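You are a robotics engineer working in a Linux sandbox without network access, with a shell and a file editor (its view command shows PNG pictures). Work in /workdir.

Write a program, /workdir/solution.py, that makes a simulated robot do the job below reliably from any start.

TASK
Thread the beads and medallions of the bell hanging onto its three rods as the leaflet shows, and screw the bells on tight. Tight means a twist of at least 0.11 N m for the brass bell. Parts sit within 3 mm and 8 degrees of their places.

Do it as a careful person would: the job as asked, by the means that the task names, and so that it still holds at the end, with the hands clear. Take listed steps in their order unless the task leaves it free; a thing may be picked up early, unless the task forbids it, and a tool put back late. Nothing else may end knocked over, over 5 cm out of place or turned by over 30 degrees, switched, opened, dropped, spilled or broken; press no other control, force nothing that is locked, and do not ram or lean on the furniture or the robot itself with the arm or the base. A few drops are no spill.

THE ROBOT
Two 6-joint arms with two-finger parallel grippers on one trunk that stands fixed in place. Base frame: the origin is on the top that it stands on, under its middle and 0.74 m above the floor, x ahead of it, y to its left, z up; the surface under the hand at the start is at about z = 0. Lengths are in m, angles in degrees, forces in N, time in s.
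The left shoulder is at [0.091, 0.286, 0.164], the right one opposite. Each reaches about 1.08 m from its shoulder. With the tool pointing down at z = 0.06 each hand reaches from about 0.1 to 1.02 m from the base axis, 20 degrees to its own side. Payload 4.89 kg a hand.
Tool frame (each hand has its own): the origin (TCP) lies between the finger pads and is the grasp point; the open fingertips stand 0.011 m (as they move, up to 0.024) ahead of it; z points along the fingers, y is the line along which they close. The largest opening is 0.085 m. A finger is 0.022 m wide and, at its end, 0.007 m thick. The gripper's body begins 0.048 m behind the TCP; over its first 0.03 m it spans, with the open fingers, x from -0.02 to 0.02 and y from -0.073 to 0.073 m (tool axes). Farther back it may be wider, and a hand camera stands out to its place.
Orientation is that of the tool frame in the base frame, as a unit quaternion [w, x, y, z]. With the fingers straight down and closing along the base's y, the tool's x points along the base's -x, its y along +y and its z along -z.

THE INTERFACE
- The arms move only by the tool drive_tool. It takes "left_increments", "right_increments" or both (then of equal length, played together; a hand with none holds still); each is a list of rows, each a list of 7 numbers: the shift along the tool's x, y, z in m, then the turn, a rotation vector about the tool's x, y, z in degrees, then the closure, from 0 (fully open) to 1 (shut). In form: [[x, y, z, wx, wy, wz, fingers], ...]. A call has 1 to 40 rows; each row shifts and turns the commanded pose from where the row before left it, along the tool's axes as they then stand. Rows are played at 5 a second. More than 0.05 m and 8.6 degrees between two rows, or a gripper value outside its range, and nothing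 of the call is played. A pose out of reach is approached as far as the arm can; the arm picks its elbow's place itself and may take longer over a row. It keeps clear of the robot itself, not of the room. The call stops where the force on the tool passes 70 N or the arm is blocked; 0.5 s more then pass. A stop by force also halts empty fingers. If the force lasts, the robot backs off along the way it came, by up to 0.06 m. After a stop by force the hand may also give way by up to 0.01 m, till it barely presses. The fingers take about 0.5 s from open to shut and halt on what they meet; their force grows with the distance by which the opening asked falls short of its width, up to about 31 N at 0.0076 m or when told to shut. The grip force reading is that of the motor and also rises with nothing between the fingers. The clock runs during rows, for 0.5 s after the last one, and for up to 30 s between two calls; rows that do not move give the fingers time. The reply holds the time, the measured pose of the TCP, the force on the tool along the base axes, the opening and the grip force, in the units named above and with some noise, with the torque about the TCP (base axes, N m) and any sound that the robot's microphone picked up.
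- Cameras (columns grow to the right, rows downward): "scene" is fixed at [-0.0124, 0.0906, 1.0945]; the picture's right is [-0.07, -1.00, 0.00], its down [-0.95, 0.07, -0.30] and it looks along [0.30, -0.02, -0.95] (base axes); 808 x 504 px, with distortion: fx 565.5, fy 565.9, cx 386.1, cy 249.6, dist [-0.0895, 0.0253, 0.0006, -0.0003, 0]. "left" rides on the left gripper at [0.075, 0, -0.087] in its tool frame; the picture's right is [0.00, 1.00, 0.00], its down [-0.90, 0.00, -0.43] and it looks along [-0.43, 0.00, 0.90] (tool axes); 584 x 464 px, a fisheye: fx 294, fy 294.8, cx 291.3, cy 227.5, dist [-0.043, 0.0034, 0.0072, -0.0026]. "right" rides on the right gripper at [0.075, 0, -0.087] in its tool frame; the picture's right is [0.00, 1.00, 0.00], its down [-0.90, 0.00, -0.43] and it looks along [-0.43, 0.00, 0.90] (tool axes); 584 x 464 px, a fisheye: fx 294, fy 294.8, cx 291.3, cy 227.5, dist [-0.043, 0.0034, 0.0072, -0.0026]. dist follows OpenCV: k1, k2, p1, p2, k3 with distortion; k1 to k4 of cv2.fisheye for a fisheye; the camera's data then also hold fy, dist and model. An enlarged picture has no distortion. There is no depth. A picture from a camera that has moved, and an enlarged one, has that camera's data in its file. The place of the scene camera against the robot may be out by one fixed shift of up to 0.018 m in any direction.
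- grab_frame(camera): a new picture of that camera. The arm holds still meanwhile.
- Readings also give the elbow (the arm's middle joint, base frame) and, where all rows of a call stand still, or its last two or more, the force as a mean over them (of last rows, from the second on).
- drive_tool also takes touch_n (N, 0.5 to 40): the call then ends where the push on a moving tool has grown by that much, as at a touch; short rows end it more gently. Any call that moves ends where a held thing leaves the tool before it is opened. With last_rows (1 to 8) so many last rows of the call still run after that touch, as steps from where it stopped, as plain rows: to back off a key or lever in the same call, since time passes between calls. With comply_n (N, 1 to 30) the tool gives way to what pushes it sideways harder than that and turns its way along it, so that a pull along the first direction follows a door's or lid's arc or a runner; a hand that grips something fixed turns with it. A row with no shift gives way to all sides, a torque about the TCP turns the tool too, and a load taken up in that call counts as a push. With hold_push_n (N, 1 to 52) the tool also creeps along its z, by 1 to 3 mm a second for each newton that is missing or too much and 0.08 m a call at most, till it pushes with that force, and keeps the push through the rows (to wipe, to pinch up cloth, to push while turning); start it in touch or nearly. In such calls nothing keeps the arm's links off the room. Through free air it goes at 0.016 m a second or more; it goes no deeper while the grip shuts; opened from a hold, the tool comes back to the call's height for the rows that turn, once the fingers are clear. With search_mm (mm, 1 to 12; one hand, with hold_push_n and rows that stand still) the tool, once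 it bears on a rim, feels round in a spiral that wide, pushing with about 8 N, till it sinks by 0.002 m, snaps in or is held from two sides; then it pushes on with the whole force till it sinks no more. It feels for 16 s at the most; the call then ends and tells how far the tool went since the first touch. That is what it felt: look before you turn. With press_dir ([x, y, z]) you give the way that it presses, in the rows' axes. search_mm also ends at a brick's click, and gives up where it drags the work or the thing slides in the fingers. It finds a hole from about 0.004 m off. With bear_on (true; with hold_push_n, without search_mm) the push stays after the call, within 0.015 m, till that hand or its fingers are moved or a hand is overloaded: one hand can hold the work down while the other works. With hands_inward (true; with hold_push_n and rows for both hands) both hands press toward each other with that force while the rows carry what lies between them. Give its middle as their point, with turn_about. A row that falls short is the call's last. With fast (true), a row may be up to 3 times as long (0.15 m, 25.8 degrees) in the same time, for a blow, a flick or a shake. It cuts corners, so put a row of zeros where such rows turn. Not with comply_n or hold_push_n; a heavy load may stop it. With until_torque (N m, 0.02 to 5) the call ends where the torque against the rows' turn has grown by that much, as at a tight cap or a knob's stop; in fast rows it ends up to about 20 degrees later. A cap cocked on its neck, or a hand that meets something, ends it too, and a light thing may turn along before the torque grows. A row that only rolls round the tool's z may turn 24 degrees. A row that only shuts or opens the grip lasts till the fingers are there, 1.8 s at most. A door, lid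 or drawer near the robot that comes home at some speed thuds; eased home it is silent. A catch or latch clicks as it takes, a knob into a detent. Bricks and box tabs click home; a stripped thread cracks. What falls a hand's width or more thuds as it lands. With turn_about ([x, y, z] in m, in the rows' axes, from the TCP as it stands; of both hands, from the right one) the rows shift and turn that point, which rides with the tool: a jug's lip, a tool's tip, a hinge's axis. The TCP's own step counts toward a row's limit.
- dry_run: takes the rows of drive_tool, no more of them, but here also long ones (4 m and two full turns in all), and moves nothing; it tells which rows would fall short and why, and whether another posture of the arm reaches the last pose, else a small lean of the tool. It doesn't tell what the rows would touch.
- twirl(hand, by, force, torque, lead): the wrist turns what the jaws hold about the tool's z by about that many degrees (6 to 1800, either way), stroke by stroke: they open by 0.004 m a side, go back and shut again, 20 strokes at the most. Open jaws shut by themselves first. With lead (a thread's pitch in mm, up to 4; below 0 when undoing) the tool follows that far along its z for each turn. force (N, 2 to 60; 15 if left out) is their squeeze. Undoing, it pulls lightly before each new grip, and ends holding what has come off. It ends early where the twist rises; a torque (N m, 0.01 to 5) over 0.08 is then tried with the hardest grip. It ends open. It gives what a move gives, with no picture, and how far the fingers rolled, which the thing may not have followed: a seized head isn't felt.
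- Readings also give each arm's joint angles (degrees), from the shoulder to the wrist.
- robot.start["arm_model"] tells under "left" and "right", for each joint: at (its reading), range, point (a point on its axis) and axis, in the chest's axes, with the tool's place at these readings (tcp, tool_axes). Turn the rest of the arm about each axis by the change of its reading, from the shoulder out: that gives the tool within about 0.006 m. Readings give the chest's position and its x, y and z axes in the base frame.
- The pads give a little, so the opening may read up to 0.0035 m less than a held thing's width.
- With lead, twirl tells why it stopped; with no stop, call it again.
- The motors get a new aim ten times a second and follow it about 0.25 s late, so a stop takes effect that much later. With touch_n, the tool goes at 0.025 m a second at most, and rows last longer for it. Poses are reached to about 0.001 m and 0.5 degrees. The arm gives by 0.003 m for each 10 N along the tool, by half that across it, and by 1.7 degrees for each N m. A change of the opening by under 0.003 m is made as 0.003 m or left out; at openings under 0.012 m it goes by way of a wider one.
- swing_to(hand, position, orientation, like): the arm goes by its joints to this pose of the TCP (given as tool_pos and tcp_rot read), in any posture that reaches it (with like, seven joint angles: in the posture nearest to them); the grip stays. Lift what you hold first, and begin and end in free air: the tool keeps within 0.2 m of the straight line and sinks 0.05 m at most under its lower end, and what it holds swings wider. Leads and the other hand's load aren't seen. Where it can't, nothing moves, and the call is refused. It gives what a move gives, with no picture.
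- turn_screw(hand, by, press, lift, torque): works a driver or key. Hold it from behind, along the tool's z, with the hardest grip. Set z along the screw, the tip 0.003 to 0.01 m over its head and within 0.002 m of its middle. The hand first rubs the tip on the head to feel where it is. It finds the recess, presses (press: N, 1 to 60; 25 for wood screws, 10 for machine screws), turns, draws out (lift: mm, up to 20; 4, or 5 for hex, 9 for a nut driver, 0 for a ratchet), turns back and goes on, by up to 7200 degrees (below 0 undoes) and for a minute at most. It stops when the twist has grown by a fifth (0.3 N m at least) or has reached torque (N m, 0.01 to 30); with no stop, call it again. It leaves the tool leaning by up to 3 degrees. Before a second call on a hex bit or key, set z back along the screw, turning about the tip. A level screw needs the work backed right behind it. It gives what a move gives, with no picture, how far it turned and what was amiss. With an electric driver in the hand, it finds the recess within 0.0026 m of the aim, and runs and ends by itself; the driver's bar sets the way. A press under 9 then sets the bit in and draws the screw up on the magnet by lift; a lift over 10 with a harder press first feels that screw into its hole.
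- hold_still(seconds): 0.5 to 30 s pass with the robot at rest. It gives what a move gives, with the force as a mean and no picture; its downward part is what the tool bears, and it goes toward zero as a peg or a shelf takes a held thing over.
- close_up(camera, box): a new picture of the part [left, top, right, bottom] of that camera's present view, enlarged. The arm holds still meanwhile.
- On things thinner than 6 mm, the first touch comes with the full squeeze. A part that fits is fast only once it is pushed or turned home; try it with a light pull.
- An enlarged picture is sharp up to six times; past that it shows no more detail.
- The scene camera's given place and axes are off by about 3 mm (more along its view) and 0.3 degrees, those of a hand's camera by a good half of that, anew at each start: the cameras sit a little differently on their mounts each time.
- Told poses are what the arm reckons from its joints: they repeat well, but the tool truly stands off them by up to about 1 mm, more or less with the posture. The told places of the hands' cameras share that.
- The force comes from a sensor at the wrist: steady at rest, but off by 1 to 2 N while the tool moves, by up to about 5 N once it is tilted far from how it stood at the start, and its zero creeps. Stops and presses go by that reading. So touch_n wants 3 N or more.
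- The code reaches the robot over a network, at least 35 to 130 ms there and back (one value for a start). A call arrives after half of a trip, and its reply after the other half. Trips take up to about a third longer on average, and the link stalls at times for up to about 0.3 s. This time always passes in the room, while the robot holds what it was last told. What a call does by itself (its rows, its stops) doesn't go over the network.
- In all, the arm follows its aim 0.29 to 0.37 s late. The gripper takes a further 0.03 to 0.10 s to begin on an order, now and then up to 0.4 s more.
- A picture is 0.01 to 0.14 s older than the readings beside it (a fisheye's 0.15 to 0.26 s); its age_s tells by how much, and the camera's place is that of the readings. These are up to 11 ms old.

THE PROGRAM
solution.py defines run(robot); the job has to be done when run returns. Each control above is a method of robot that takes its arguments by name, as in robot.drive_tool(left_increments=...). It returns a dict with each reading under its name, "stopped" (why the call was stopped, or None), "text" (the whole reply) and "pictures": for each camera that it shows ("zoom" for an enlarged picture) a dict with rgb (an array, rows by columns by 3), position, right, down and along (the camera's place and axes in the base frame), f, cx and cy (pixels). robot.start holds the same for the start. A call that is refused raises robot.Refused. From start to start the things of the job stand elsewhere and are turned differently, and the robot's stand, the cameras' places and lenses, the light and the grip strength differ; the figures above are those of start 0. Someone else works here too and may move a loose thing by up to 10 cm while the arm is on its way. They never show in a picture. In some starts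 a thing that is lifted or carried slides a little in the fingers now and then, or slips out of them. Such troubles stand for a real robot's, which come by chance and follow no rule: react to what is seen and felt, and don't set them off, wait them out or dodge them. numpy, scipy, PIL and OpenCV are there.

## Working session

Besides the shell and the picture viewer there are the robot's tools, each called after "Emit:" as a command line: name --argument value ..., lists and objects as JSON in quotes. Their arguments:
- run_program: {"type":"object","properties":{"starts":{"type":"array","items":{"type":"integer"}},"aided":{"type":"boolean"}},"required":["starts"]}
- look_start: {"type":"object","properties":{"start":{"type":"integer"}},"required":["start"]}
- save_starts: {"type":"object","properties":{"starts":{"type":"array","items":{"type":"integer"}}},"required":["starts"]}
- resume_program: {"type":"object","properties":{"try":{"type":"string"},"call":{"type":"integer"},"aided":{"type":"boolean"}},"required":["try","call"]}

Start 0 reads:
clock: 0.0
left_tool_pos: [0.5784, 0.4034, 0.2887]
left_tcp_rot: [0.0, 0.0, 1.0, 0.0]
left_ft_force: [0.0, 0.0, 0.0]
left_torque: [0.0, 0.0, 0.0]
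left_finger_gap: 0.0853
left_finger_force: 0.1
left_joint angles: [-13.1, 1.8, 0.0, 96.7, 98.5, 90.0, -13.1]
left_elbow: [0.0749, 0.416, 0.5891]
right_tool_pos: [0.4644, -0.0983, 0.3603]
right_tcp_rot: [0.001, 0.001, 1.0, 0.0]
right_ft_force: [0.0, 0.0, 0.0]
right_torque: [0.0, 0.0, 0.0]
right_finger_gap: 0.0853
right_finger_force: 0.0
right_joint angles: [23.5, 0.9, 0.0, 87.1, 88.1, 90.1, 23.7]
right_elbow: [0.064, -0.411, 0.589]
chest position: [-0.0, 0.0001, 0.1639]
chest axes: [[1.0, 0.0, 0.0], [0.0, 1.0, 0.0], [0.0, 0.0, 1.0]]
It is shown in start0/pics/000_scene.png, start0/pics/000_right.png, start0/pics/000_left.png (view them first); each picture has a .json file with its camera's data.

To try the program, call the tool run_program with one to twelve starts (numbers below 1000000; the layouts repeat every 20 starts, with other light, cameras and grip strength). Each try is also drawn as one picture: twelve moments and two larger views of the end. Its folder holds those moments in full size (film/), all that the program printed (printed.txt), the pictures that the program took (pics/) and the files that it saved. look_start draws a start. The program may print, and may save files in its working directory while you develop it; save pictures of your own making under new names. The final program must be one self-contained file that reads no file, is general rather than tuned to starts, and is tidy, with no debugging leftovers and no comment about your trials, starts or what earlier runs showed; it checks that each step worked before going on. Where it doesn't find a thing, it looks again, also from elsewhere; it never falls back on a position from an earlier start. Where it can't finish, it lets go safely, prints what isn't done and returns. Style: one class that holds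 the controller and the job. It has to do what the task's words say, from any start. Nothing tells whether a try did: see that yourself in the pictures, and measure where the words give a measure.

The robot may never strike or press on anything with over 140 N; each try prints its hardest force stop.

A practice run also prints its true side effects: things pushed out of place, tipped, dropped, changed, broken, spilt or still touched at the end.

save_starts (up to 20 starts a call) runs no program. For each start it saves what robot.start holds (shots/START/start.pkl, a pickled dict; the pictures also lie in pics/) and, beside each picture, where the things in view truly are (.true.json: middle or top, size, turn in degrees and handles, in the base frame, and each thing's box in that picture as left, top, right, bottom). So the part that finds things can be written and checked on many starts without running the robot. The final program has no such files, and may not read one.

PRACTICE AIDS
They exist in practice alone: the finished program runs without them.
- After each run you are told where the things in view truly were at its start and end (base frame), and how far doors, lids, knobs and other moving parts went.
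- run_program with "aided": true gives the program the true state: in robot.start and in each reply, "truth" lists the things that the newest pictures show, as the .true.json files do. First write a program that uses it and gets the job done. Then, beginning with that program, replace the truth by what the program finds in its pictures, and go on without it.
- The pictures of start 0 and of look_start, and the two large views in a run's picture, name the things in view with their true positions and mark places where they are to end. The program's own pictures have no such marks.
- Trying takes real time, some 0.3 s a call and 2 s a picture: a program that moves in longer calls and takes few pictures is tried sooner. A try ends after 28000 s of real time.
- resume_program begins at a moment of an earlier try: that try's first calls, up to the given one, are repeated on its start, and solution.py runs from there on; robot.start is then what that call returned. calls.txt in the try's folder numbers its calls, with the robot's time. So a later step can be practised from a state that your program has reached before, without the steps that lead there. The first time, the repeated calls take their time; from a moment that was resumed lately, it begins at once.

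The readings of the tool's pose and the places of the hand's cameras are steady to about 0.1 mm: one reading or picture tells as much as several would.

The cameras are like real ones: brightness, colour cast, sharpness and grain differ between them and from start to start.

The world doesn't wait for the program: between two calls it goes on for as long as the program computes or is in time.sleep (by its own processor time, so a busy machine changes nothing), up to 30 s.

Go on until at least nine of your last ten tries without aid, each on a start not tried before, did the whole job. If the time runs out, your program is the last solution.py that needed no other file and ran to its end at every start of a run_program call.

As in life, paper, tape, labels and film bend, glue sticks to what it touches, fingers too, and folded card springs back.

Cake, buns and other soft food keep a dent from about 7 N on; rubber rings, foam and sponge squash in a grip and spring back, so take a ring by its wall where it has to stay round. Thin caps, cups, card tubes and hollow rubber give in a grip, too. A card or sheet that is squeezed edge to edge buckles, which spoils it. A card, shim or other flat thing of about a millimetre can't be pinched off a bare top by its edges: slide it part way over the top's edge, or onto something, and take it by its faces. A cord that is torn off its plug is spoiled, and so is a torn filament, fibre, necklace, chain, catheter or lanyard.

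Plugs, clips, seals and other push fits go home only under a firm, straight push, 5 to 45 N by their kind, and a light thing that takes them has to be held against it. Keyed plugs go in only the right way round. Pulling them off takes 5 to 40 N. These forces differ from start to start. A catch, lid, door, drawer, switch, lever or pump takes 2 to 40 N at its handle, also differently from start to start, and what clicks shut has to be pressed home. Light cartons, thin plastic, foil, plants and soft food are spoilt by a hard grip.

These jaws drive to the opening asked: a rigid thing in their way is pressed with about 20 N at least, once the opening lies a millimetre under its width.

```bash
cd /workdir; ls -laR . | head -50; cat start0/pics/*.json; nproc; free -g; python3 -c "import cv2, scipy, numpy; print(cv2.__version__, scipy.__version__, numpy.__version__)"
```

```text
.:
total 16
drwxr-xr-x  4 agent agent 4096 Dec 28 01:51 .
drwxr-xr-x 22 root  root  4096 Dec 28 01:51 ..
drwxr-xr-x  2 agent agent 4096 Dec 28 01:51 pics
drwxr-xr-x  3 agent agent 4096 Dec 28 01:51 start0

./pics:
total 8
drwxr-xr-x 2 agent agent 4096 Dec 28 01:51 .
drwxr-xr-x 4 agent agent 4096 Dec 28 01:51 ..

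./start0:
total 12
drwxr-xr-x 3 agent agent 4096 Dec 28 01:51 .
drwxr-xr-x 4 agent agent 4096 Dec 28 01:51 ..
drwxr-xr-x 2 agent agent 4096 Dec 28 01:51 pics

./start0/pics:
total 1248
drwxr-xr-x 2 agent agent   4096 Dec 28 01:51 .
drwxr-xr-x 3 agent agent   4096 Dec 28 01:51 ..
-rw-r--r-- 1 agent agent    272 Jan  1  1970 000_left.json
-rw-r--r-- 1 agent agent 318620 Jan  1  1970 000_left.png
-rw-r--r-- 1 agent agent    272 Jan  1  1970 000_right.json
-rw-r--r-- 1 agent agent 435764 Jan  1  1970 000_right.png
-rw-r--r-- 1 agent agent    279 Jan  1  1970 000_scene.json
-rw-r--r-- 1 agent agent 497881 Jan  1  1970 000_scene.png
{"position": [0.5031, 0.4028, 0.3761], "right": [0.0009, 1.0, -0.0004], "down": [0.9029, -0.0006, 0.4298], "along": [0.4298, -0.0008, -0.9029], "f": 294.0, "cx": 291.3, "cy": 227.5, "fy": 294.8, "dist": [-0.043, 0.0034, 0.0072, -0.0026], "model": "fisheye", "age_s": 0.22}{"position": [0.389, -0.0982, 0.4476], "right": [0.0034, 1.0, -0.001], "down": [0.9021, -0.0026, 0.4316], "along": [0.4316, -0.0023, -0.9021], "f": 294.0, "cx": 291.3, "cy": 227.5, "fy": 294.8, "dist": [-0.043, 0.0034, 0.0072, -0.0026], "model": "fisheye", "age_s": 0.216}{"position": [-0.0124, 0.0906, 1.0945], "right": [-0.0741, -0.9972, 0.0], "down": [-0.9501, 0.0706, -0.3039], "along": [0.3031, -0.0225, -0.9527], "f": 565.5, "cx": 386.1, "cy": 249.6, "fy": 565.9, "dist": [-0.0895, 0.0253, 0.0006, -0.0003, 0], "model": "radial", "age_s": 0.075}2
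               total        used        free      shared  buff/cache   available
Mem:               3           0           3           0           0           3
Swap:              0           0           0
4.12.0 1.16.1 2.3.5
```

View /workdir/start0/pics/000_scene.png

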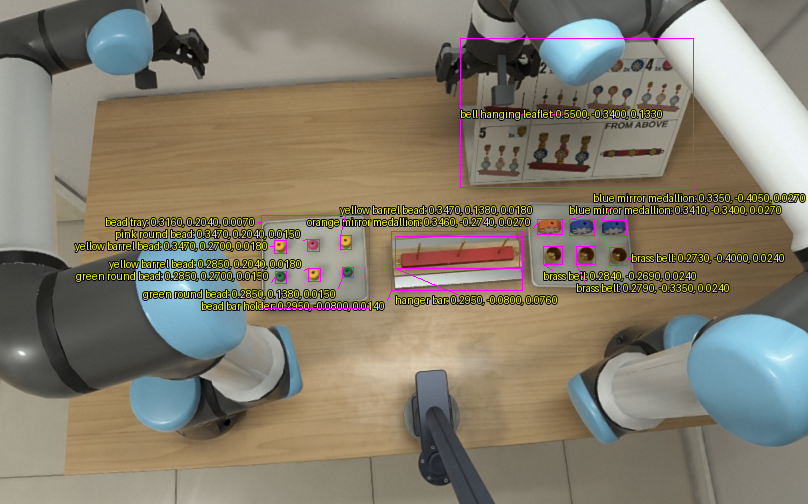

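View /workdir/start0/pics/000_right.png

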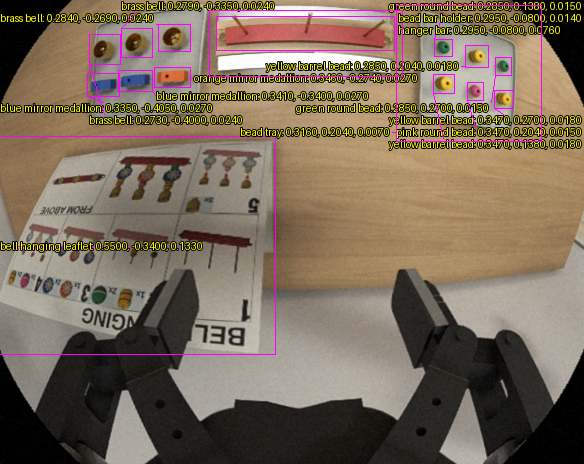

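View /workdir/start0/pics/000_left.png

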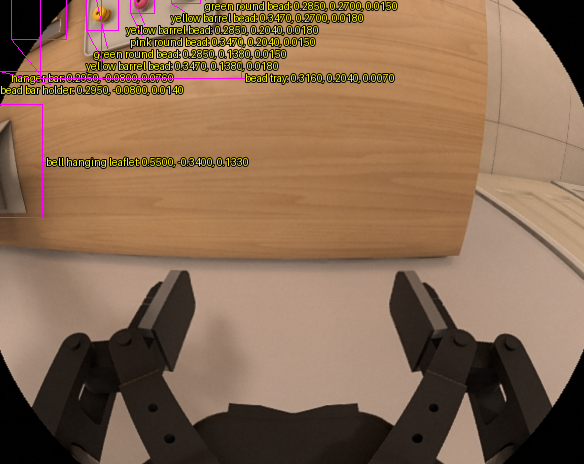

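Emit:
save_starts --starts '[0,1,2,3,4,5,6,7,8,9,10,11,12,13,14,15,16,17,18,19]'

```text
shots/0: start.pkl, pics/000_scene.true.json, pics/000_right.true.json, pics/000_left.true.json
shots/1: start.pkl, pics/000_scene.true.json, pics/000_right.true.json, pics/000_left.true.json
shots/2: start.pkl, pics/000_scene.true.json, pics/000_right.true.json, pics/000_left.true.json
shots/3: start.pkl, pics/000_scene.true.json, pics/000_right.true.json, pics/000_left.true.json
shots/4: start.pkl, pics/000_scene.true.json, pics/000_right.true.json, pics/000_left.true.json
shots/5: start.pkl, pics/000_scene.true.json, pics/000_right.true.json, pics/000_left.true.json
shots/6: start.pkl, pics/000_scene.true.json, pics/000_right.true.json, pics/000_left.true.json
shots/7: start.pkl, pics/000_scene.true.json, pics/000_right.true.json, pics/000_left.true.json
shots/8: start.pkl, pics/000_scene.true.json, pics/000_right.true.json, pics/000_left.true.json
shots/9: start.pkl, pics/000_scene.true.json, pics/000_right.true.json, pics/000_left.true.json
shots/10: start.pkl, pics/000_scene.true.json, pics/000_right.true.json, pics/000_left.true.json
shots/11: start.pkl, pics/000_scene.true.json, pics/000_right.true.json, pics/000_left.true.json
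shots/12: start.pkl, pics/000_scene.true.json, pics/000_right.true.json, pics/000_left.true.json
shots/13: start.pkl, pics/000_scene.true.json, pics/000_right.true.json, pics/000_left.true.json
shots/14: start.pkl, pics/000_scene.true.json, pics/000_right.true.json, pics/000_left.true.json
shots/15: start.pkl, pics/000_scene.true.json, pics/000_right.true.json, pics/000_left.true.json
shots/16: start.pkl, pics/000_scene.true.json, pics/000_right.true.json, pics/000_left.true.json
shots/17: start.pkl, pics/000_scene.true.json, pics/000_right.true.json, pics/000_left.true.json
shots/18: start.pkl, pics/000_scene.true.json, pics/000_right.true.json, pics/000_left.true.json
shots/19: start.pkl, pics/000_scene.true.json, pics/000_right.true.json, pics/000_left.true.json
```

```bash
cd /workdir; ls -R shots/0; cat shots/0/pics/000_scene.true.json; echo; python3 -c "
import pickle
d=pickle.load(open('shots/0/start.pkl','rb'))
for k,v in d.items():
    if k=='pictures':
        for c,p in v.items():
            print(c,{kk:(vv.shape if kk=='rgb' else vv) for kk,vv in p.items()})
    else: print(k,':',v)
"
```

```text
shots/0:
pics
start.pkl

shots/0/pics:
000_left.json
000_left.png
000_left.true.json
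000_right.json
000_right.png
000_right.true.json
000_scene.json
000_scene.png
000_scene.true.json
{"time_s": 0.0, "things": [{"name": "green round bead", "centre": [0.285, 0.27, 0.015], "size": [0.023, 0.021, 0.02], "yaw": -90.0, "tilt": 0, "foot_top_z": [0.005, 0.025], "box": [275, 271, 286, 283]}, {"name": "blue mirror medallion", "centre": [0.341, -0.34, 0.027], "size": [0.044, 0.016, 0.044], "yaw": -95.0, "tilt": 0, "foot_top_z": [0.005, 0.049], "box": [569, 219, 594, 235]}, {"name": "yellow barrel bead", "centre": [0.347, 0.27, 0.018], "size": [0.023, 0.021, 0.026], "yaw": -90.0, "tilt": 0, "foot_top_z": [0.005, 0.031], "box": [274, 240, 286, 253]}, {"name": "yellow barrel bead", "centre": [0.285, 0.204, 0.018], "size": [0.023, 0.021, 0.026], "yaw": -90.0, "tilt": 0, "foot_top_z": [0.005, 0.031], "box": [308, 268, 320, 281]}, {"name": "orange mirror medallion", "centre": [0.346, -0.274, 0.027], "size": [0.044, 0.016, 0.044], "yaw": -95.0, "tilt": 0, "foot_top_z": [0.005, 0.049], "box": [537, 219, 562, 234]}, {"name": "pink round bead", "centre": [0.347, 0.204, 0.015], "size": [0.023, 0.021, 0.02], "yaw": -90.0, "tilt": 0, "foot_top_z": [0.005, 0.025], "box": [307, 239, 319, 251]}, {"name": "green round bead", "centre": [0.285, 0.138, 0.015], "size": [0.023, 0.021, 0.02], "yaw": -90.0, "tilt": 0, "foot_top_z": [0.005, 0.025], "box": [342, 267, 353, 277]}, {"name": "blue mirror medallion", "centre": [0.335, -0.405, 0.027], "size": [0.044, 0.016, 0.044], "yaw": -95.0, "tilt": 0, "foot_top_z": [0.005, 0.049], "box": [601, 220, 626, 235]}, {"name": "yellow barrel bead", "centre": [0.347, 0.138, 0.018], "size": [0.023, 0.021, 0.026], "yaw": -90.0, "tilt": 0, "foot_top_z": [0.005, 0.031], "box": [340, 235, 351, 249]}, {"name": "brass bell", "centre": [0.284, -0.269, 0.024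], "size": [0.031, 0.03, 0.036], "yaw": -95.0, "tilt": 0, "foot_top_z": [0.006, 0.042], "box": [543, 246, 562, 264]}, {"name": "brass bell", "centre": [0.279, -0.335, 0.024], "size": [0.031, 0.03, 0.036], "yaw": -95.0, "tilt": 0, "foot_top_z": [0.006, 0.042], "box": [576, 246, 595, 264]}, {"name": "brass bell", "centre": [0.273, -0.4, 0.024], "size": [0.031, 0.03, 0.036], "yaw": -95.0, "tilt": 0, "foot_top_z": [0.006, 0.042], "box": [609, 247, 627, 265]}, {"name": "hanger bar", "centre": [0.295, -0.08, 0.076], "size": [0.251, 0.026, 0.118], "yaw": -90.0, "tilt": 0, "foot_top_z": [0.017, 0.135], "box": [395, 236, 519, 268]}, {"name": "bell hanging leaflet", "centre": [0.55, -0.34, 0.133], "size": [0.42, 0.193, 0.265], "yaw": -91.0, "tilt": 0, "foot_top_z": [0.0, 0.265], "box": [460, 38, 693, 187]}, {"name": "bead bar holder", "centre": [0.295, -0.08, 0.014], "size": [0.253, 0.1, 0.027], "yaw": -90.0, "tilt": 0, "foot_top_z": [0.0, 0.027], "box": [391, 231, 522, 290]}, {"name": "bead tray", "centre": [0.316, 0.204, 0.007], "size": [0.21, 0.18, 0.014], "yaw": -90.0, "tilt": 0, "foot_top_z": [0.0, 0.014], "box": [261, 215, 369, 308]}]}
stopped : None
text : clock: 0.0
left_tool_pos: [0.5784, 0.4034, 0.2887]
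left_tcp_rot: [0.0, 0.0, 1.0, 0.0]
left_ft_force: [0.0, 0.0, 0.0]
left_torque: [0.0, 0.0, 0.0]
left_finger_gap: 0.0853
left_finger_force: 0.1
left_joint angles: [-13.1, 1.8, 0.0, 96.7, 98.5, 90.0, -13.1]
left_elbow: [0.0749, 0.416, 0.5891]
right_tool_pos: [0.4644, -0.0983, 0.3603]
right_tcp_rot: [0.001, 0.001, 1.0, 0.0]
right_ft_force: [0.0, 0.0, 0.0]
right_torque: [0.0, 0.0, 0.0]
right_finger_gap: 0.0853
right_finger_force: 0.0
right_joint angles: [23.5, 0.9, 0.0, 87.1, 88.1, 90.1, 23.7]
right_elbow: [0.064, -0.411, 0.589]
chest position: [-0.0, 0.0001, 0.1639]
chest axes: [[1.0, 0.0, 0.0], [0.0, 1.0, 0.0], [0.0, 0.0, 1.0]]
clock : 0.0
left_tool_pos : [0.5784, 0.4034, 0.2887]
left_tcp_rot : [0.0, 0.0, 1.0, 0.0]
left_ft_force : [0.0, 0.0, 0.0]
left_torque : [0.0, 0.0, 0.0]
left_finger_gap : 0.0853
left_finger_force : 0.1
left_joint angles : [-13.1, 1.8, 0.0, 96.7, 98.5, 90.0, -13.1]
left_elbow : [0.0749, 0.416, 0.5891]
right_tool_pos : [0.4644, -0.0983, 0.3603]
right_tcp_rot : [0.001, 0.001, 1.0, 0.0]
right_ft_force : [0.0, 0.0, 0.0]
right_torque : [0.0, 0.0, 0.0]
right_finger_gap : 0.0853
right_finger_force : 0.0
right_joint angles : [23.5, 0.9, 0.0, 87.1, 88.1, 90.1, 23.7]
right_elbow : [0.064, -0.411, 0.589]
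chest position : [-0.0, 0.0001, 0.1639]
chest axes : [[1.0, 0.0, 0.0], [0.0, 1.0, 0.0], [0.0, 0.0, 1.0]]
scene {'position': array([-0.0124,  0.0906,  1.0945]), 'right': array([-0.0741, -0.9972,  0.    ]), 'down': array([-0.9501,  0.0706, -0.3039]), 'along': array([ 0.3031, -0.0225, -0.9527]), 'f': 565.5, 'cx': 386.1, 'cy': 249.6, 'fy': 565.9, 'dist': array([-0.0895,  0.0253,  0.0006, -0.0003,  0.    ]), 'model': 'radial', 'age_s': 0.075, 'rgb': (504, 808, 3)}
right {'position': array([ 0.389 , -0.0982,  0.4476]), 'right': array([ 0.0034,  1.    , -0.001 ]), 'down': array([ 0.9021, -0.0026,  0.4316]), 'along': array([ 0.4316, -0.0023, -0.9021]), 'f': 294.0, 'cx': 291.3, 'cy': 227.5, 'fy': 294.8, 'dist': array([-0.043 ,  0.0034,  0.0072, -0.0026]), 'model': 'fisheye', 'age_s': 0.216, 'rgb': (464, 584, 3)}
left {'position': array([0.5031, 0.4028, 0.3761]), 'right': array([ 9.e-04,  1.e+00, -4.e-04]), 'down': array([ 9.029e-01, -6.000e-04,  4.298e-01]), 'along': array([ 4.298e-01, -8.000e-04, -9.029e-01]), 'f': 294.0, 'cx': 291.3, 'cy': 227.5, 'fy': 294.8, 'dist': array([-0.043 ,  0.0034,  0.0072, -0.0026]), 'model': 'fisheye', 'age_s': 0.22, 'rgb': (464, 584, 3)}
arm_model : {'left': {'at': [-13.11, 1.8, 0.0, 96.71, 98.49, 90.0, -13.12], 'range': [[-170.0, 170.0], [-95.0, 112.0], [0.0, 0.0], [2.0, 164.0], [-66.0, 273.0], [-170.0, 170.0], [-175.0, 175.0]], 'point': [[0.06, 0.42, 0.0], [0.0913, 0.2856, 0.0], [0.0913, 0.2856, 0.0], [0.0746, 0.4162, 0.4248], [0.4521, 0.5041, 0.3669], [0.4809, 0.3805, 0.3669], [0.5783, 0.4031, 0.2668]], 'axis': [[0.0, 0.0, -1.0], [-0.2268, 0.9739, 0.0], [0.0, 0.0, 0.0], [-0.2268, 0.9739, 0.0], [0.2268, -0.9739, 0.0], [0.9739, 0.2268, -0.0002], [0.0002, 0.0, 1.0]], 'slides': [False, False, False, False, False, False, False], 'tcp': [0.5783, 0.4031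, 0.1248], 'tool_axes': [[-1.0, 0.0001, 0.0002], [0.0001, 1.0, 0.0], [-0.0002, 0.0, -1.0]]}, 'right': {'at': [23.52, 0.95, 0.0, 87.09, 88.1, 90.08, 23.66], 'range': [[-170.0, 170.0], [-95.0, 112.0], [0.0, 0.0], [2.0, 164.0], [-66.0, 273.0], [-170.0, 170.0], [-175.0, 175.0]], 'point': [[0.06, -0.42, 0.0], [0.0049, -0.2935, 0.0], [0.0049, -0.2935, 0.0], [0.0636, -0.4108, 0.425], [0.4229, -0.2544, 0.4384], [0.3722, -0.138, 0.4384], [0.464, -0.0981, 0.3386]], 'axis': [[0.0, 0.0, 1.0], [-0.3991, 0.9169, 0.0], [0.0, 0.0, 0.0], [-0.3991, 0.9169, 0.0], [0.3991, -0.9169, 0.0], [-0.9169, -0.3991, -0.0012], [0.0017, -0.0008, -1.0]], 'slides': [False, False, False, False, False, False, False], 'tcp': [0.4643, -0.0983, 0.1965], 'tool_axes': [[-1.0, 0.0024, -0.0017], [0.0024, 1.0, -0.0008], [0.0017, -0.0008, -1.0]]}}
```

```bash
cd /workdir; mkdir -p w; python3 -c "
import cv2, numpy as np
for g in range(5):
    ims=[cv2.imread(f'shots/{i}/pics/000_scene.png') for i in range(g*4,g*4+4)]
    for i,im in enumerate(ims): cv2.putText(im,str(g*4+i),(10,30),0,1,(0,0,255),2)
    cv2.imwrite(f'w/m{g}.png',np.vstack([np.hstack(ims[:2]),np.hstack(ims[2:])]))
"
```

```text
(no output)
```

View /workdir/w/m0.png

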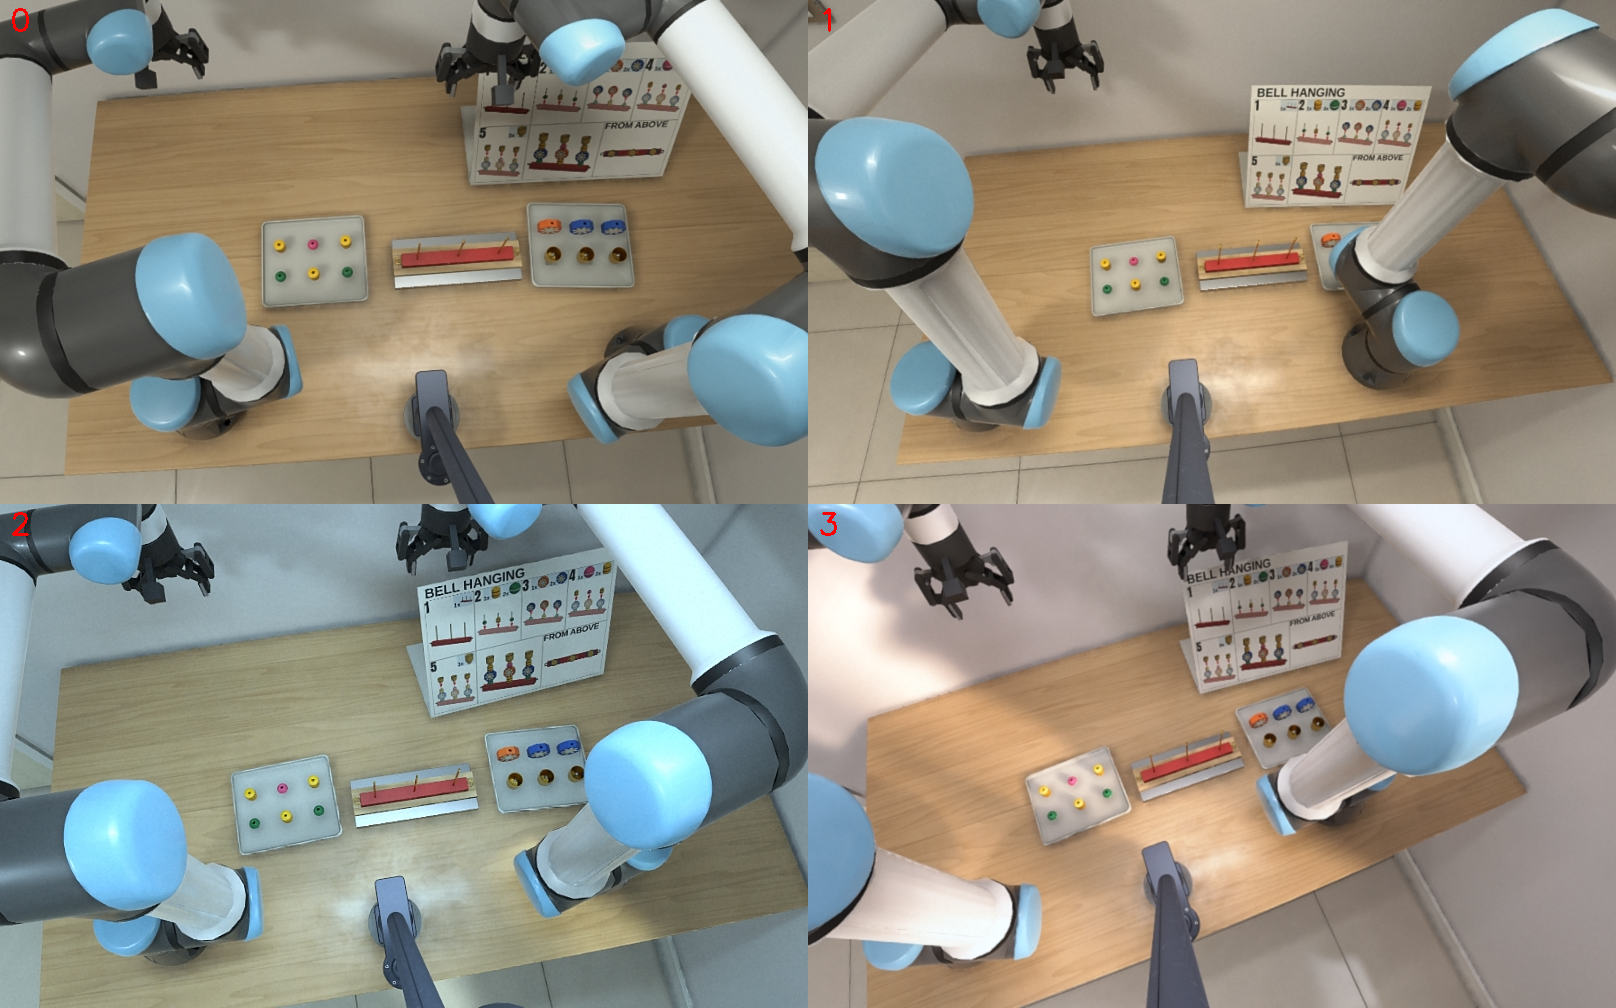

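View /workdir/w/m1.png

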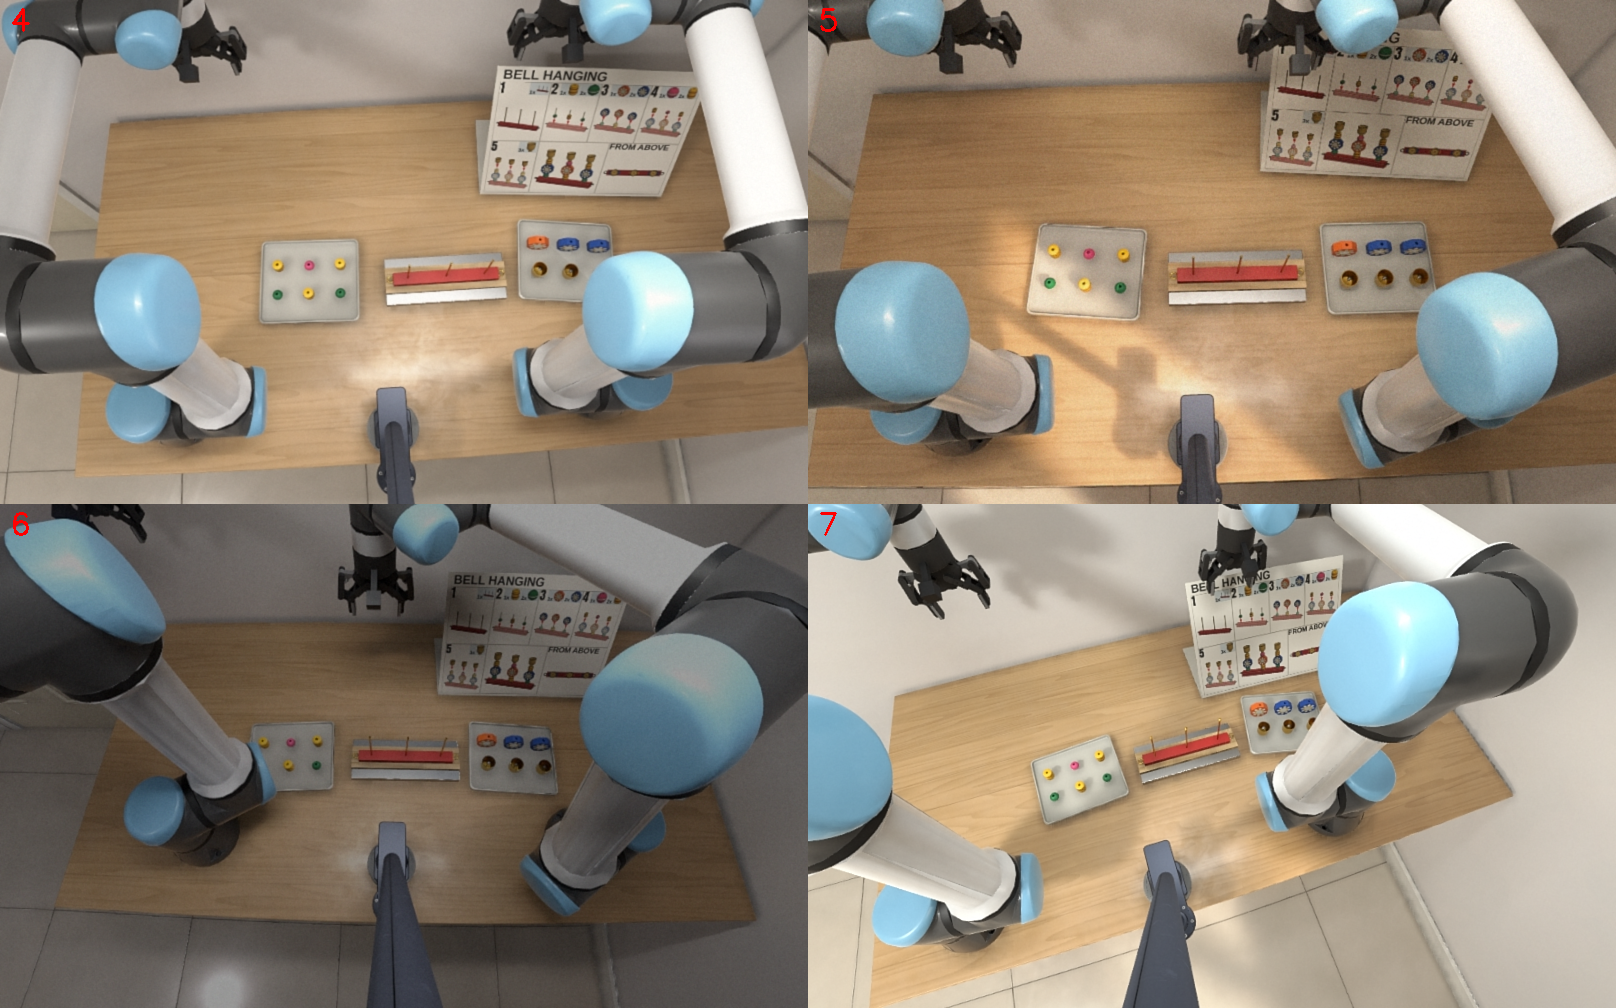

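```bash
cd /workdir; python3 -c "
import json,pickle
for i in range(20):
    t=json.load(open(f'shots/{i}/pics/000_scene.true.json'))['things']
    d=pickle.load(open(f'shots/{i}/start.pkl','rb'))
    print('---',i, d['left_tool_pos'], d['right_tool_pos'], d['chest position'], d['pictures']['scene']['position'])
    cnt={}
    for x in t:
        n=x['name']
        if 'bead' in n and 'tray' not in n and 'holder' not in n or 'medallion' in n or n=='brass bell':
            cnt.setdefault(n,[]).append(x)
        else: print('   ',n,x['centre'],x['size'],x['yaw'],x['foot_top_z'])
    print('   ',{k:(len(v),v[0]['size']) for k,v in cnt.items()})
"
```

```text
--- 0 [0.5784, 0.4034, 0.2887] [0.4644, -0.0983, 0.3603] [-0.0, 0.0001, 0.1639] [-0.0124  0.0906  1.0945]
    hanger bar [0.295, -0.08, 0.076] [0.251, 0.026, 0.118] -90.0 [0.017, 0.135]
    bell hanging leaflet [0.55, -0.34, 0.133] [0.42, 0.193, 0.265] -91.0 [0.0, 0.265]
    bead bar holder [0.295, -0.08, 0.014] [0.253, 0.1, 0.027] -90.0 [0.0, 0.027]
    bead tray [0.316, 0.204, 0.007] [0.21, 0.18, 0.014] -90.0 [0.0, 0.014]
    {'green round bead': (2, [0.023, 0.021, 0.02]), 'blue mirror medallion': (2, [0.044, 0.016, 0.044]), 'yellow barrel bead': (3, [0.023, 0.021, 0.026]), 'orange mirror medallion': (1, [0.044, 0.016, 0.044]), 'pink round bead': (1, [0.023, 0.021, 0.02]), 'brass bell': (3, [0.031, 0.03, 0.036])}
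--- 1 [0.631, 0.1837, 0.2863] [0.3485, -0.8557, 0.2964] [0.0, 0.0001, 0.1639] [-0.0872 -0.0076  0.8297]
    bead tray [0.302, 0.094, 0.007] [0.21, 0.18, 0.014] -87.0 [0.0, 0.014]
    {'green round bead': (2, [0.023, 0.021, 0.02]), 'blue mirror medallion': (2, [0.044, 0.016, 0.044]), 'yellow barrel bead': (3, [0.023, 0.021, 0.026]), 'orange mirror medallion': (1, [0.044, 0.016, 0.044]), 'pink round bead': (1, [0.023, 0.021, 0.02]), 'brass bell': (3, [0.031, 0.03, 0.036])}
--- 2 [0.5637, 0.2855, 0.3391] [0.5379, -0.1594, 0.3534] [-0.0001, 0.0002, 0.1638] [-0.0744  0.0263  1.0614]
    bell hanging leaflet [0.535, -0.346, 0.133] [0.42, 0.193, 0.265] -83.0 [0.0, 0.265]
    hanger bar [0.245, -0.08, 0.076] [0.251, 0.026, 0.118] -90.0 [0.017, 0.135]
    {'green round bead': (2, [0.023, 0.021, 0.02]), 'blue mirror medallion': (2, [0.044, 0.016, 0.044]), 'yellow barrel bead': (3, [0.023, 0.021, 0.026]), 'orange mirror medallion': (1, [0.044, 0.016, 0.044]), 'pink round bead': (1, [0.023, 0.021, 0.02]), 'brass bell': (3, [0.031, 0.03, 0.036])}
--- 3 [0.5383, 0.1578, 0.3471] [0.495, -0.2652, 0.3316] [-0.0, -0.0001, 0.164] [-0.096  -0.0239  0.8257]
    bell hanging leaflet [0.515, -0.445, 0.133] [0.42, 0.193, 0.265] -93.0 [0.0, 0.265]
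    hanger bar [0.245, -0.13, 0.076] [0.251, 0.026, 0.118] -90.0 [0.017, 0.135]
    bell tray [0.26, -0.4, 0.007] [0.21, 0.18, 0.014] -90.0 [0.0, 0.014]
    bead bar holder [0.245, -0.13, 0.014] [0.253, 0.1, 0.027] -90.0 [0.0, 0.027]
    {'green round bead': (2, [0.023, 0.021, 0.02]), 'blue mirror medallion': (2, [0.044, 0.016, 0.044]), 'yellow barrel bead': (3, [0.023, 0.021, 0.026]), 'orange mirror medallion': (1, [0.044, 0.016, 0.044]), 'pink round bead': (1, [0.023, 0.021, 0.02]), 'brass bell': (3, [0.031, 0.03, 0.036])}
--- 4 [0.6277, 0.2882, 0.3142] [0.5959, -0.2968, 0.3569] [-0.0002, 0.0, 0.1641] [0.0283 0.011  1.1109]
    bell hanging leaflet [0.569, -0.444, 0.133] [0.42, 0.193, 0.265] -94.0 [0.0, 0.265]
    {'green round bead': (2, [0.023, 0.021, 0.02]), 'blue mirror medallion': (2, [0.044, 0.016, 0.044]), 'yellow barrel bead': (3, [0.023, 0.021, 0.026]), 'orange mirror medallion': (1, [0.044, 0.016, 0.044]), 'pink round bead': (1, [0.023, 0.021, 0.02]), 'brass bell': (3, [0.031, 0.03, 0.036])}
--- 5 [0.5681, 0.3246, 0.3135] [0.542, -0.1451, 0.3233] [0.0001, 0.0001, 0.1641] [-2.0700e-02 -1.0000e-04  1.0734e+00]
    bell hanging leaflet [0.598, -0.356, 0.133] [0.42, 0.193, 0.265] -94.0 [0.0, 0.265]
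    hanger bar [0.295, -0.08, 0.076] [0.251, 0.026, 0.118] -90.0 [0.017, 0.135]
    bead bar holder [0.295, -0.08, 0.014] [0.253, 0.1, 0.027] -90.0 [0.0, 0.027]
    bead tray [0.316, 0.198, 0.007] [0.21, 0.18, 0.014] -95.0 [0.0, 0.014]
    {'green round bead': (2, [0.023, 0.021, 0.02]), 'blue mirror medallion': (2, [0.044, 0.016, 0.044]), 'yellow barrel bead': (3, [0.023, 0.021, 0.026]), 'orange mirror medallion': (1, [0.044, 0.016, 0.044]), 'pink round bead': (1, [0.023, 0.021, 0.02]), 'brass bell': (3, [0.031, 0.03, 0.036])}
--- 6 [0.5796, 0.562, 0.3593] [0.4731, 0.0392, 0.2624] [0.0, 0.0001, 0.1642] [-0.0942  0.0012  0.8237]
    hanger bar [0.245, -0.03, 0.076] [0.251, 0.026, 0.118] -90.0 [0.017, 0.135]
    bead bar holder [0.245, -0.03, 0.014] [0.253, 0.1, 0.027] -90.0 [0.0, 0.027]
    bead tray [0.253, 0.248, 0.007] [0.21, 0.18, 0.014] -87.0 [0.0, 0.014]
    bell hanging leaflet [0.532, -0.325, 0.133] [0.42, 0.193, 0.265] -90.0 [0.0, 0.265]
    {'green round bead': (2, [0.023, 0.021, 0.02]), 'blue mirror medallion': (2, [0.044, 0.016, 0.044]), 'yellow barrel bead': (3, [0.023, 0.021, 0.026]), 'orange mirror medallion': (1, [0.044, 0.016, 0.044]), 'pink round bead': (1, [0.023, 0.021, 0.02]), 'brass bell': (3, [0.031, 0.03, 0.036])}
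--- 7 [0.5839, 0.2519, 0.3353] [0.5361, -0.3096, 0.2846] [0.0001, -0.0001, 0.1639] [-0.0922 -0.0213  0.828 ]
    bell hanging leaflet [0.542, -0.429, 0.133] [0.42, 0.193, 0.265] -90.0 [0.0, 0.265]
    bell tray [0.31, -0.405, 0.007] [0.21, 0.18, 0.014] -102.0 [0.0, 0.014]
    hanger bar [0.295, -0.13, 0.076] [0.251, 0.026, 0.118] -90.0 [0.017, 0.135]
    bead bar holder [0.295, -0.13, 0.014] [0.253, 0.1, 0.027] -90.0 [0.0, 0.027]
    {'green round bead': (2, [0.023, 0.021, 0.02]), 'blue mirror medallion': (2, [0.044, 0.016, 0.044]), 'yellow barrel bead': (3, [0.023, 0.021, 0.026]), 'orange mirror medallion': (1, [0.044, 0.016, 0.044]), 'pink round bead': (1, [0.023, 0.021, 0.02]), 'brass bell': (3, [0.031, 0.03, 0.036])}
--- 8 [0.5564, 0.2889, 0.3123] [0.528, -0.1898, 0.3686] [0.0, -0.0001, 0.1639] [-0.0886 -0.0056  0.8284]
    bell hanging leaflet [0.582, -0.303, 0.133] [0.42, 0.193, 0.265] -91.0 [0.0, 0.265]
    bead tray [0.315, 0.178, 0.007] [0.21, 0.18, 0.014] -83.0 [0.0, 0.014]
    hanger bar [0.295, -0.08, 0.076] [0.251, 0.026, 0.118] -90.0 [0.017, 0.135]
    bead bar holder [0.295, -0.08, 0.014] [0.253, 0.1, 0.027] -90.0 [0.0, 0.027]
    {'green round bead': (2, [0.023, 0.021, 0.02]), 'blue mirror medallion': (2, [0.044, 0.016, 0.044]), 'yellow barrel bead': (3, [0.023, 0.021, 0.026]), 'orange mirror medallion': (1, [0.044, 0.016, 0.044]), 'pink round bead': (1, [0.023, 0.021, 0.02]), 'brass bell': (3, [0.031, 0.03, 0.036])}
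--- 9 [0.5842, 0.2837, 0.3426] [0.548, -0.1195, 0.2912] [-0.0002, -0.0001, 0.1639] [-0.2892 -0.6091  0.7071]
    bell hanging leaflet [0.595, -0.36, 0.133] [0.42, 0.193, 0.265] -97.0 [0.0, 0.265]
    hanger bar [0.295, -0.08, 0.076] [0.251, 0.026, 0.118] -90.0 [0.017, 0.135]
    bead bar holder [0.295, -0.08, 0.014] [0.253, 0.1, 0.027] -90.0 [0.0, 0.027]
    bell tray [0.317, -0.342, 0.007] [0.21, 0.18, 0.014] -88.0 [0.0, 0.014]
    {'green round bead': (2, [0.023, 0.021, 0.02]), 'blue mirror medallion': (2, [0.044, 0.016, 0.044]), 'yellow barrel bead': (3, [0.023, 0.021, 0.026]), 'orange mirror medallion': (1, [0.044, 0.016, 0.044]), 'pink round bead': (1, [0.023, 0.021, 0.02]), 'brass bell': (3, [0.031, 0.03, 0.036])}
--- 10 [0.5369, 0.4224, 0.2621] [0.4407, -0.4943, 0.3234] [0.0, 0.0, 0.164] [-0.0197 -0.2821  1.0799]
    bell hanging leaflet [0.566, -0.272, 0.133] [0.42, 0.193, 0.265] -84.0 [0.0, 0.265]
    bead tray [0.302, 0.251, 0.007] [0.21, 0.18, 0.014] -86.0 [0.0, 0.014]
    bell tray [0.305, -0.307, 0.007] [0.21, 0.18, 0.014] -98.0 [0.0, 0.014]
    {'green round bead': (2, [0.023, 0.021, 0.02]), 'blue mirror medallion': (2, [0.044, 0.016, 0.044]), 'yellow barrel bead': (3, [0.023, 0.021, 0.026]), 'orange mirror medallion': (1, [0.044, 0.016, 0.044]), 'pink round bead': (1, [0.023, 0.021, 0.02]), 'brass bell': (3, [0.031, 0.03, 0.036])}
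--- 11 [0.5693, 0.3582, 0.299] [0.5474, -0.1239, 0.3479] [0.0, 0.0001, 0.1642] [0.1214 0.4417 0.9802]
    bell hanging leaflet [0.578, -0.396, 0.133] [0.42, 0.193, 0.265] -102.0 [0.0, 0.265]
    hanger bar [0.295, -0.08, 0.076] [0.251, 0.026, 0.118] -90.0 [0.017, 0.135]
    bead bar holder [0.295, -0.08, 0.014] [0.253, 0.1, 0.027] -90.0 [0.0, 0.027]
    bead tray [0.305, 0.201, 0.007] [0.21, 0.18, 0.014] -89.0 [0.0, 0.014]
    {'green round bead': (2, [0.023, 0.021, 0.02]), 'blue mirror medallion': (2, [0.044, 0.016, 0.044]), 'yellow barrel bead': (3, [0.023, 0.021, 0.026]), 'orange mirror medallion': (1, [0.044, 0.016, 0.044]), 'pink round bead': (1, [0.023, 0.021, 0.02]), 'brass bell': (3, [0.031, 0.03, 0.036])}
--- 12 [0.581, 0.3924, 0.2849] [0.55, -0.111, 0.3173] [-0.0001, -0.0, 0.1639] [ 0.0529 -0.0252  1.1017]
    bell hanging leaflet [0.58, -0.311, 0.133] [0.42, 0.193, 0.265] -100.0 [0.0, 0.265]
    hanger bar [0.295, -0.08, 0.076] [0.251, 0.026, 0.118] -90.0 [0.017, 0.135]
    bead bar holder [0.295, -0.08, 0.014] [0.253, 0.1, 0.027] -90.0 [0.0, 0.027]
    bead tray [0.308, 0.204, 0.007] [0.21, 0.18, 0.014] -92.0 [0.0, 0.014]
    {'green round bead': (2, [0.023, 0.021, 0.02]), 'blue mirror medallion': (2, [0.044, 0.016, 0.044]), 'yellow barrel bead': (3, [0.023, 0.021, 0.026]), 'orange mirror medallion': (1, [0.044, 0.016, 0.044]), 'pink round bead': (1, [0.023, 0.021, 0.02]), 'brass bell': (3, [0.031, 0.03, 0.036])}
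--- 13 [0.6508, 0.4317, 0.3166] [0.5402, -0.1517, 0.3622] [0.0, 0.0001, 0.164] [-0.0218  0.0867  1.119 ]
    bell hanging leaflet [0.582, -0.315, 0.133] [0.42, 0.193, 0.265] -88.0 [0.0, 0.265]
    hanger bar [0.295, -0.08, 0.076] [0.251, 0.026, 0.118] -90.0 [0.017, 0.135]
    bead bar holder [0.295, -0.08, 0.014] [0.253, 0.1, 0.027] -90.0 [0.0, 0.027]
    {'green round bead': (2, [0.023, 0.021, 0.02]), 'blue mirror medallion': (2, [0.044, 0.016, 0.044]), 'yellow barrel bead': (3, [0.023, 0.021, 0.026]), 'orange mirror medallion': (1, [0.044, 0.016, 0.044]), 'pink round bead': (1, [0.023, 0.021, 0.02]), 'brass bell': (3, [0.031, 0.03, 0.036])}
--- 14 [0.5514, 0.3948, 0.3315] [0.5483, -0.1198, 0.2728] [0.0001, 0.0, 0.1641] [-0.0627  0.0971  1.1083]
    bell hanging leaflet [0.553, -0.41, 0.133] [0.42, 0.193, 0.265] -94.0 [0.0, 0.265]
    hanger bar [0.295, -0.08, 0.076] [0.251, 0.026, 0.118] -90.0 [0.017, 0.135]
    bead bar holder [0.295, -0.08, 0.014] [0.253, 0.1, 0.027] -90.0 [0.0, 0.027]
    bell tray [0.31, -0.344, 0.007] [0.21, 0.18, 0.014] -87.0 [0.0, 0.014]
    {'green round bead': (2, [0.023, 0.021, 0.02]), 'blue mirror medallion': (2, [0.044, 0.016, 0.044]), 'yellow barrel bead': (3, [0.023, 0.021, 0.026]), 'orange mirror medallion': (1, [0.044, 0.016, 0.044]), 'pink round bead': (1, [0.023, 0.021, 0.02]), 'brass bell': (3, [0.031, 0.03, 0.036])}
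--- 15 [0.6109, 0.3443, 0.3639] [0.53, -0.1839, 0.3064] [-0.0001, -0.0001, 0.164] [-0.1006 -0.0307  0.8246]
    bell hanging leaflet [0.545, -0.366, 0.133] [0.42, 0.193, 0.265] -87.0 [0.0, 0.265]
    hanger bar [0.295, -0.08, 0.076] [0.251, 0.026, 0.118] -90.0 [0.017, 0.135]
    bead bar holder [0.295, -0.08, 0.014] [0.253, 0.1, 0.027] -90.0 [0.0, 0.027]
    bell tray [0.313, -0.36, 0.007] [0.21, 0.18, 0.014] -94.0 [0.0, 0.014]
    {'green round bead': (2, [0.023, 0.021, 0.02]), 'blue mirror medallion': (2, [0.044, 0.016, 0.044]), 'yellow barrel bead': (3, [0.023, 0.021, 0.026]), 'orange mirror medallion': (1, [0.044, 0.016, 0.044]), 'pink round bead': (1, [0.023, 0.021, 0.02]), 'brass bell': (3, [0.031, 0.03, 0.036])}
--- 16 [0.5937, 0.3621, 0.3273] [0.5547, -0.0831, 0.3453] [0.0, -0.0, 0.1641] [-0.0823 -0.0122  0.8349]
    bell hanging leaflet [0.519, -0.355, 0.133] [0.42, 0.193, 0.265] -81.0 [0.0, 0.265]
    hanger bar [0.245, -0.08, 0.076] [0.251, 0.026, 0.118] -90.0 [0.017, 0.135]
    {'green round bead': (2, [0.023, 0.021, 0.02]), 'blue mirror medallion': (2, [0.044, 0.016, 0.044]), 'yellow barrel bead': (3, [0.023, 0.021, 0.026]), 'orange mirror medallion': (1, [0.044, 0.016, 0.044]), 'pink round bead': (1, [0.023, 0.021, 0.02]), 'brass bell': (3, [0.031, 0.03, 0.036])}
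--- 17 [0.5752, 0.3389, 0.2871] [0.5489, -0.1157, 0.3353] [-0.0002, 0.0, 0.164] [-0.0528 -0.0353  1.0957]
    bell hanging leaflet [0.57, -0.403, 0.133] [0.42, 0.193, 0.265] -84.0 [0.0, 0.265]
    hanger bar [0.295, -0.08, 0.076] [0.251, 0.026, 0.118] -90.0 [0.017, 0.135]
    bead bar holder [0.295, -0.08, 0.014] [0.253, 0.1, 0.027] -90.0 [0.0, 0.027]
    bead tray [0.309, 0.183, 0.007] [0.21, 0.18, 0.014] -84.0 [0.0, 0.014]
    {'green round bead': (2, [0.023, 0.021, 0.02]), 'blue mirror medallion': (2, [0.044, 0.016, 0.044]), 'yellow barrel bead': (3, [0.023, 0.021, 0.026]), 'orange mirror medallion': (1, [0.044, 0.016, 0.044]), 'pink round bead': (1, [0.023, 0.021, 0.02]), 'brass bell': (3, [0.031, 0.03, 0.036])}
--- 18 [0.661, 0.3963, 0.3144] [0.5384, -0.1593, 0.3149] [0.0, 0.0002, 0.1638] [-0.2704  0.3309  0.8631]
    bell hanging leaflet [0.558, -0.309, 0.133] [0.42, 0.193, 0.265] -77.0 [0.0, 0.265]
    hanger bar [0.295, -0.08, 0.076] [0.251, 0.026, 0.118] -90.0 [0.017, 0.135]
    bead bar holder [0.295, -0.08, 0.014] [0.253, 0.1, 0.027] -90.0 [0.0, 0.027]
    bell tray [0.31, -0.35, 0.007] [0.21, 0.18, 0.014] -90.0 [0.0, 0.014]
    {'green round bead': (2, [0.023, 0.021, 0.02]), 'blue mirror medallion': (2, [0.044, 0.016, 0.044]), 'yellow barrel bead': (3, [0.023, 0.021, 0.026]), 'orange mirror medallion': (1, [0.044, 0.016, 0.044]), 'pink round bead': (1, [0.023, 0.021, 0.02]), 'brass bell': (3, [0.031, 0.03, 0.036])}
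--- 19 [0.5639, 0.4895, 0.3063] [0.3875, -0.0133, 0.3678] [0.0001, -0.0, 0.1641] [-0.0247 -0.1238  1.1223]
    hanger bar [0.295, -0.03, 0.076] [0.251, 0.026, 0.118] -90.0 [0.017, 0.135]
    bead bar holder [0.295, -0.03, 0.014] [0.253, 0.1, 0.027] -90.0 [0.0, 0.027]
    bell hanging leaflet [0.575, -0.291, 0.133] [0.42, 0.193, 0.265] -82.0 [0.0, 0.265]
    {'green round bead': (2, [0.023, 0.021, 0.02]), 'blue mirror medallion': (2, [0.044, 0.016, 0.044]), 'yellow barrel bead': (3, [0.023, 0.021, 0.026]), 'orange mirror medallion': (1, [0.044, 0.016, 0.044]), 'pink round bead': (1, [0.023, 0.021, 0.02]), 'brass bell': (3, [0.031, 0.03, 0.036])}
```

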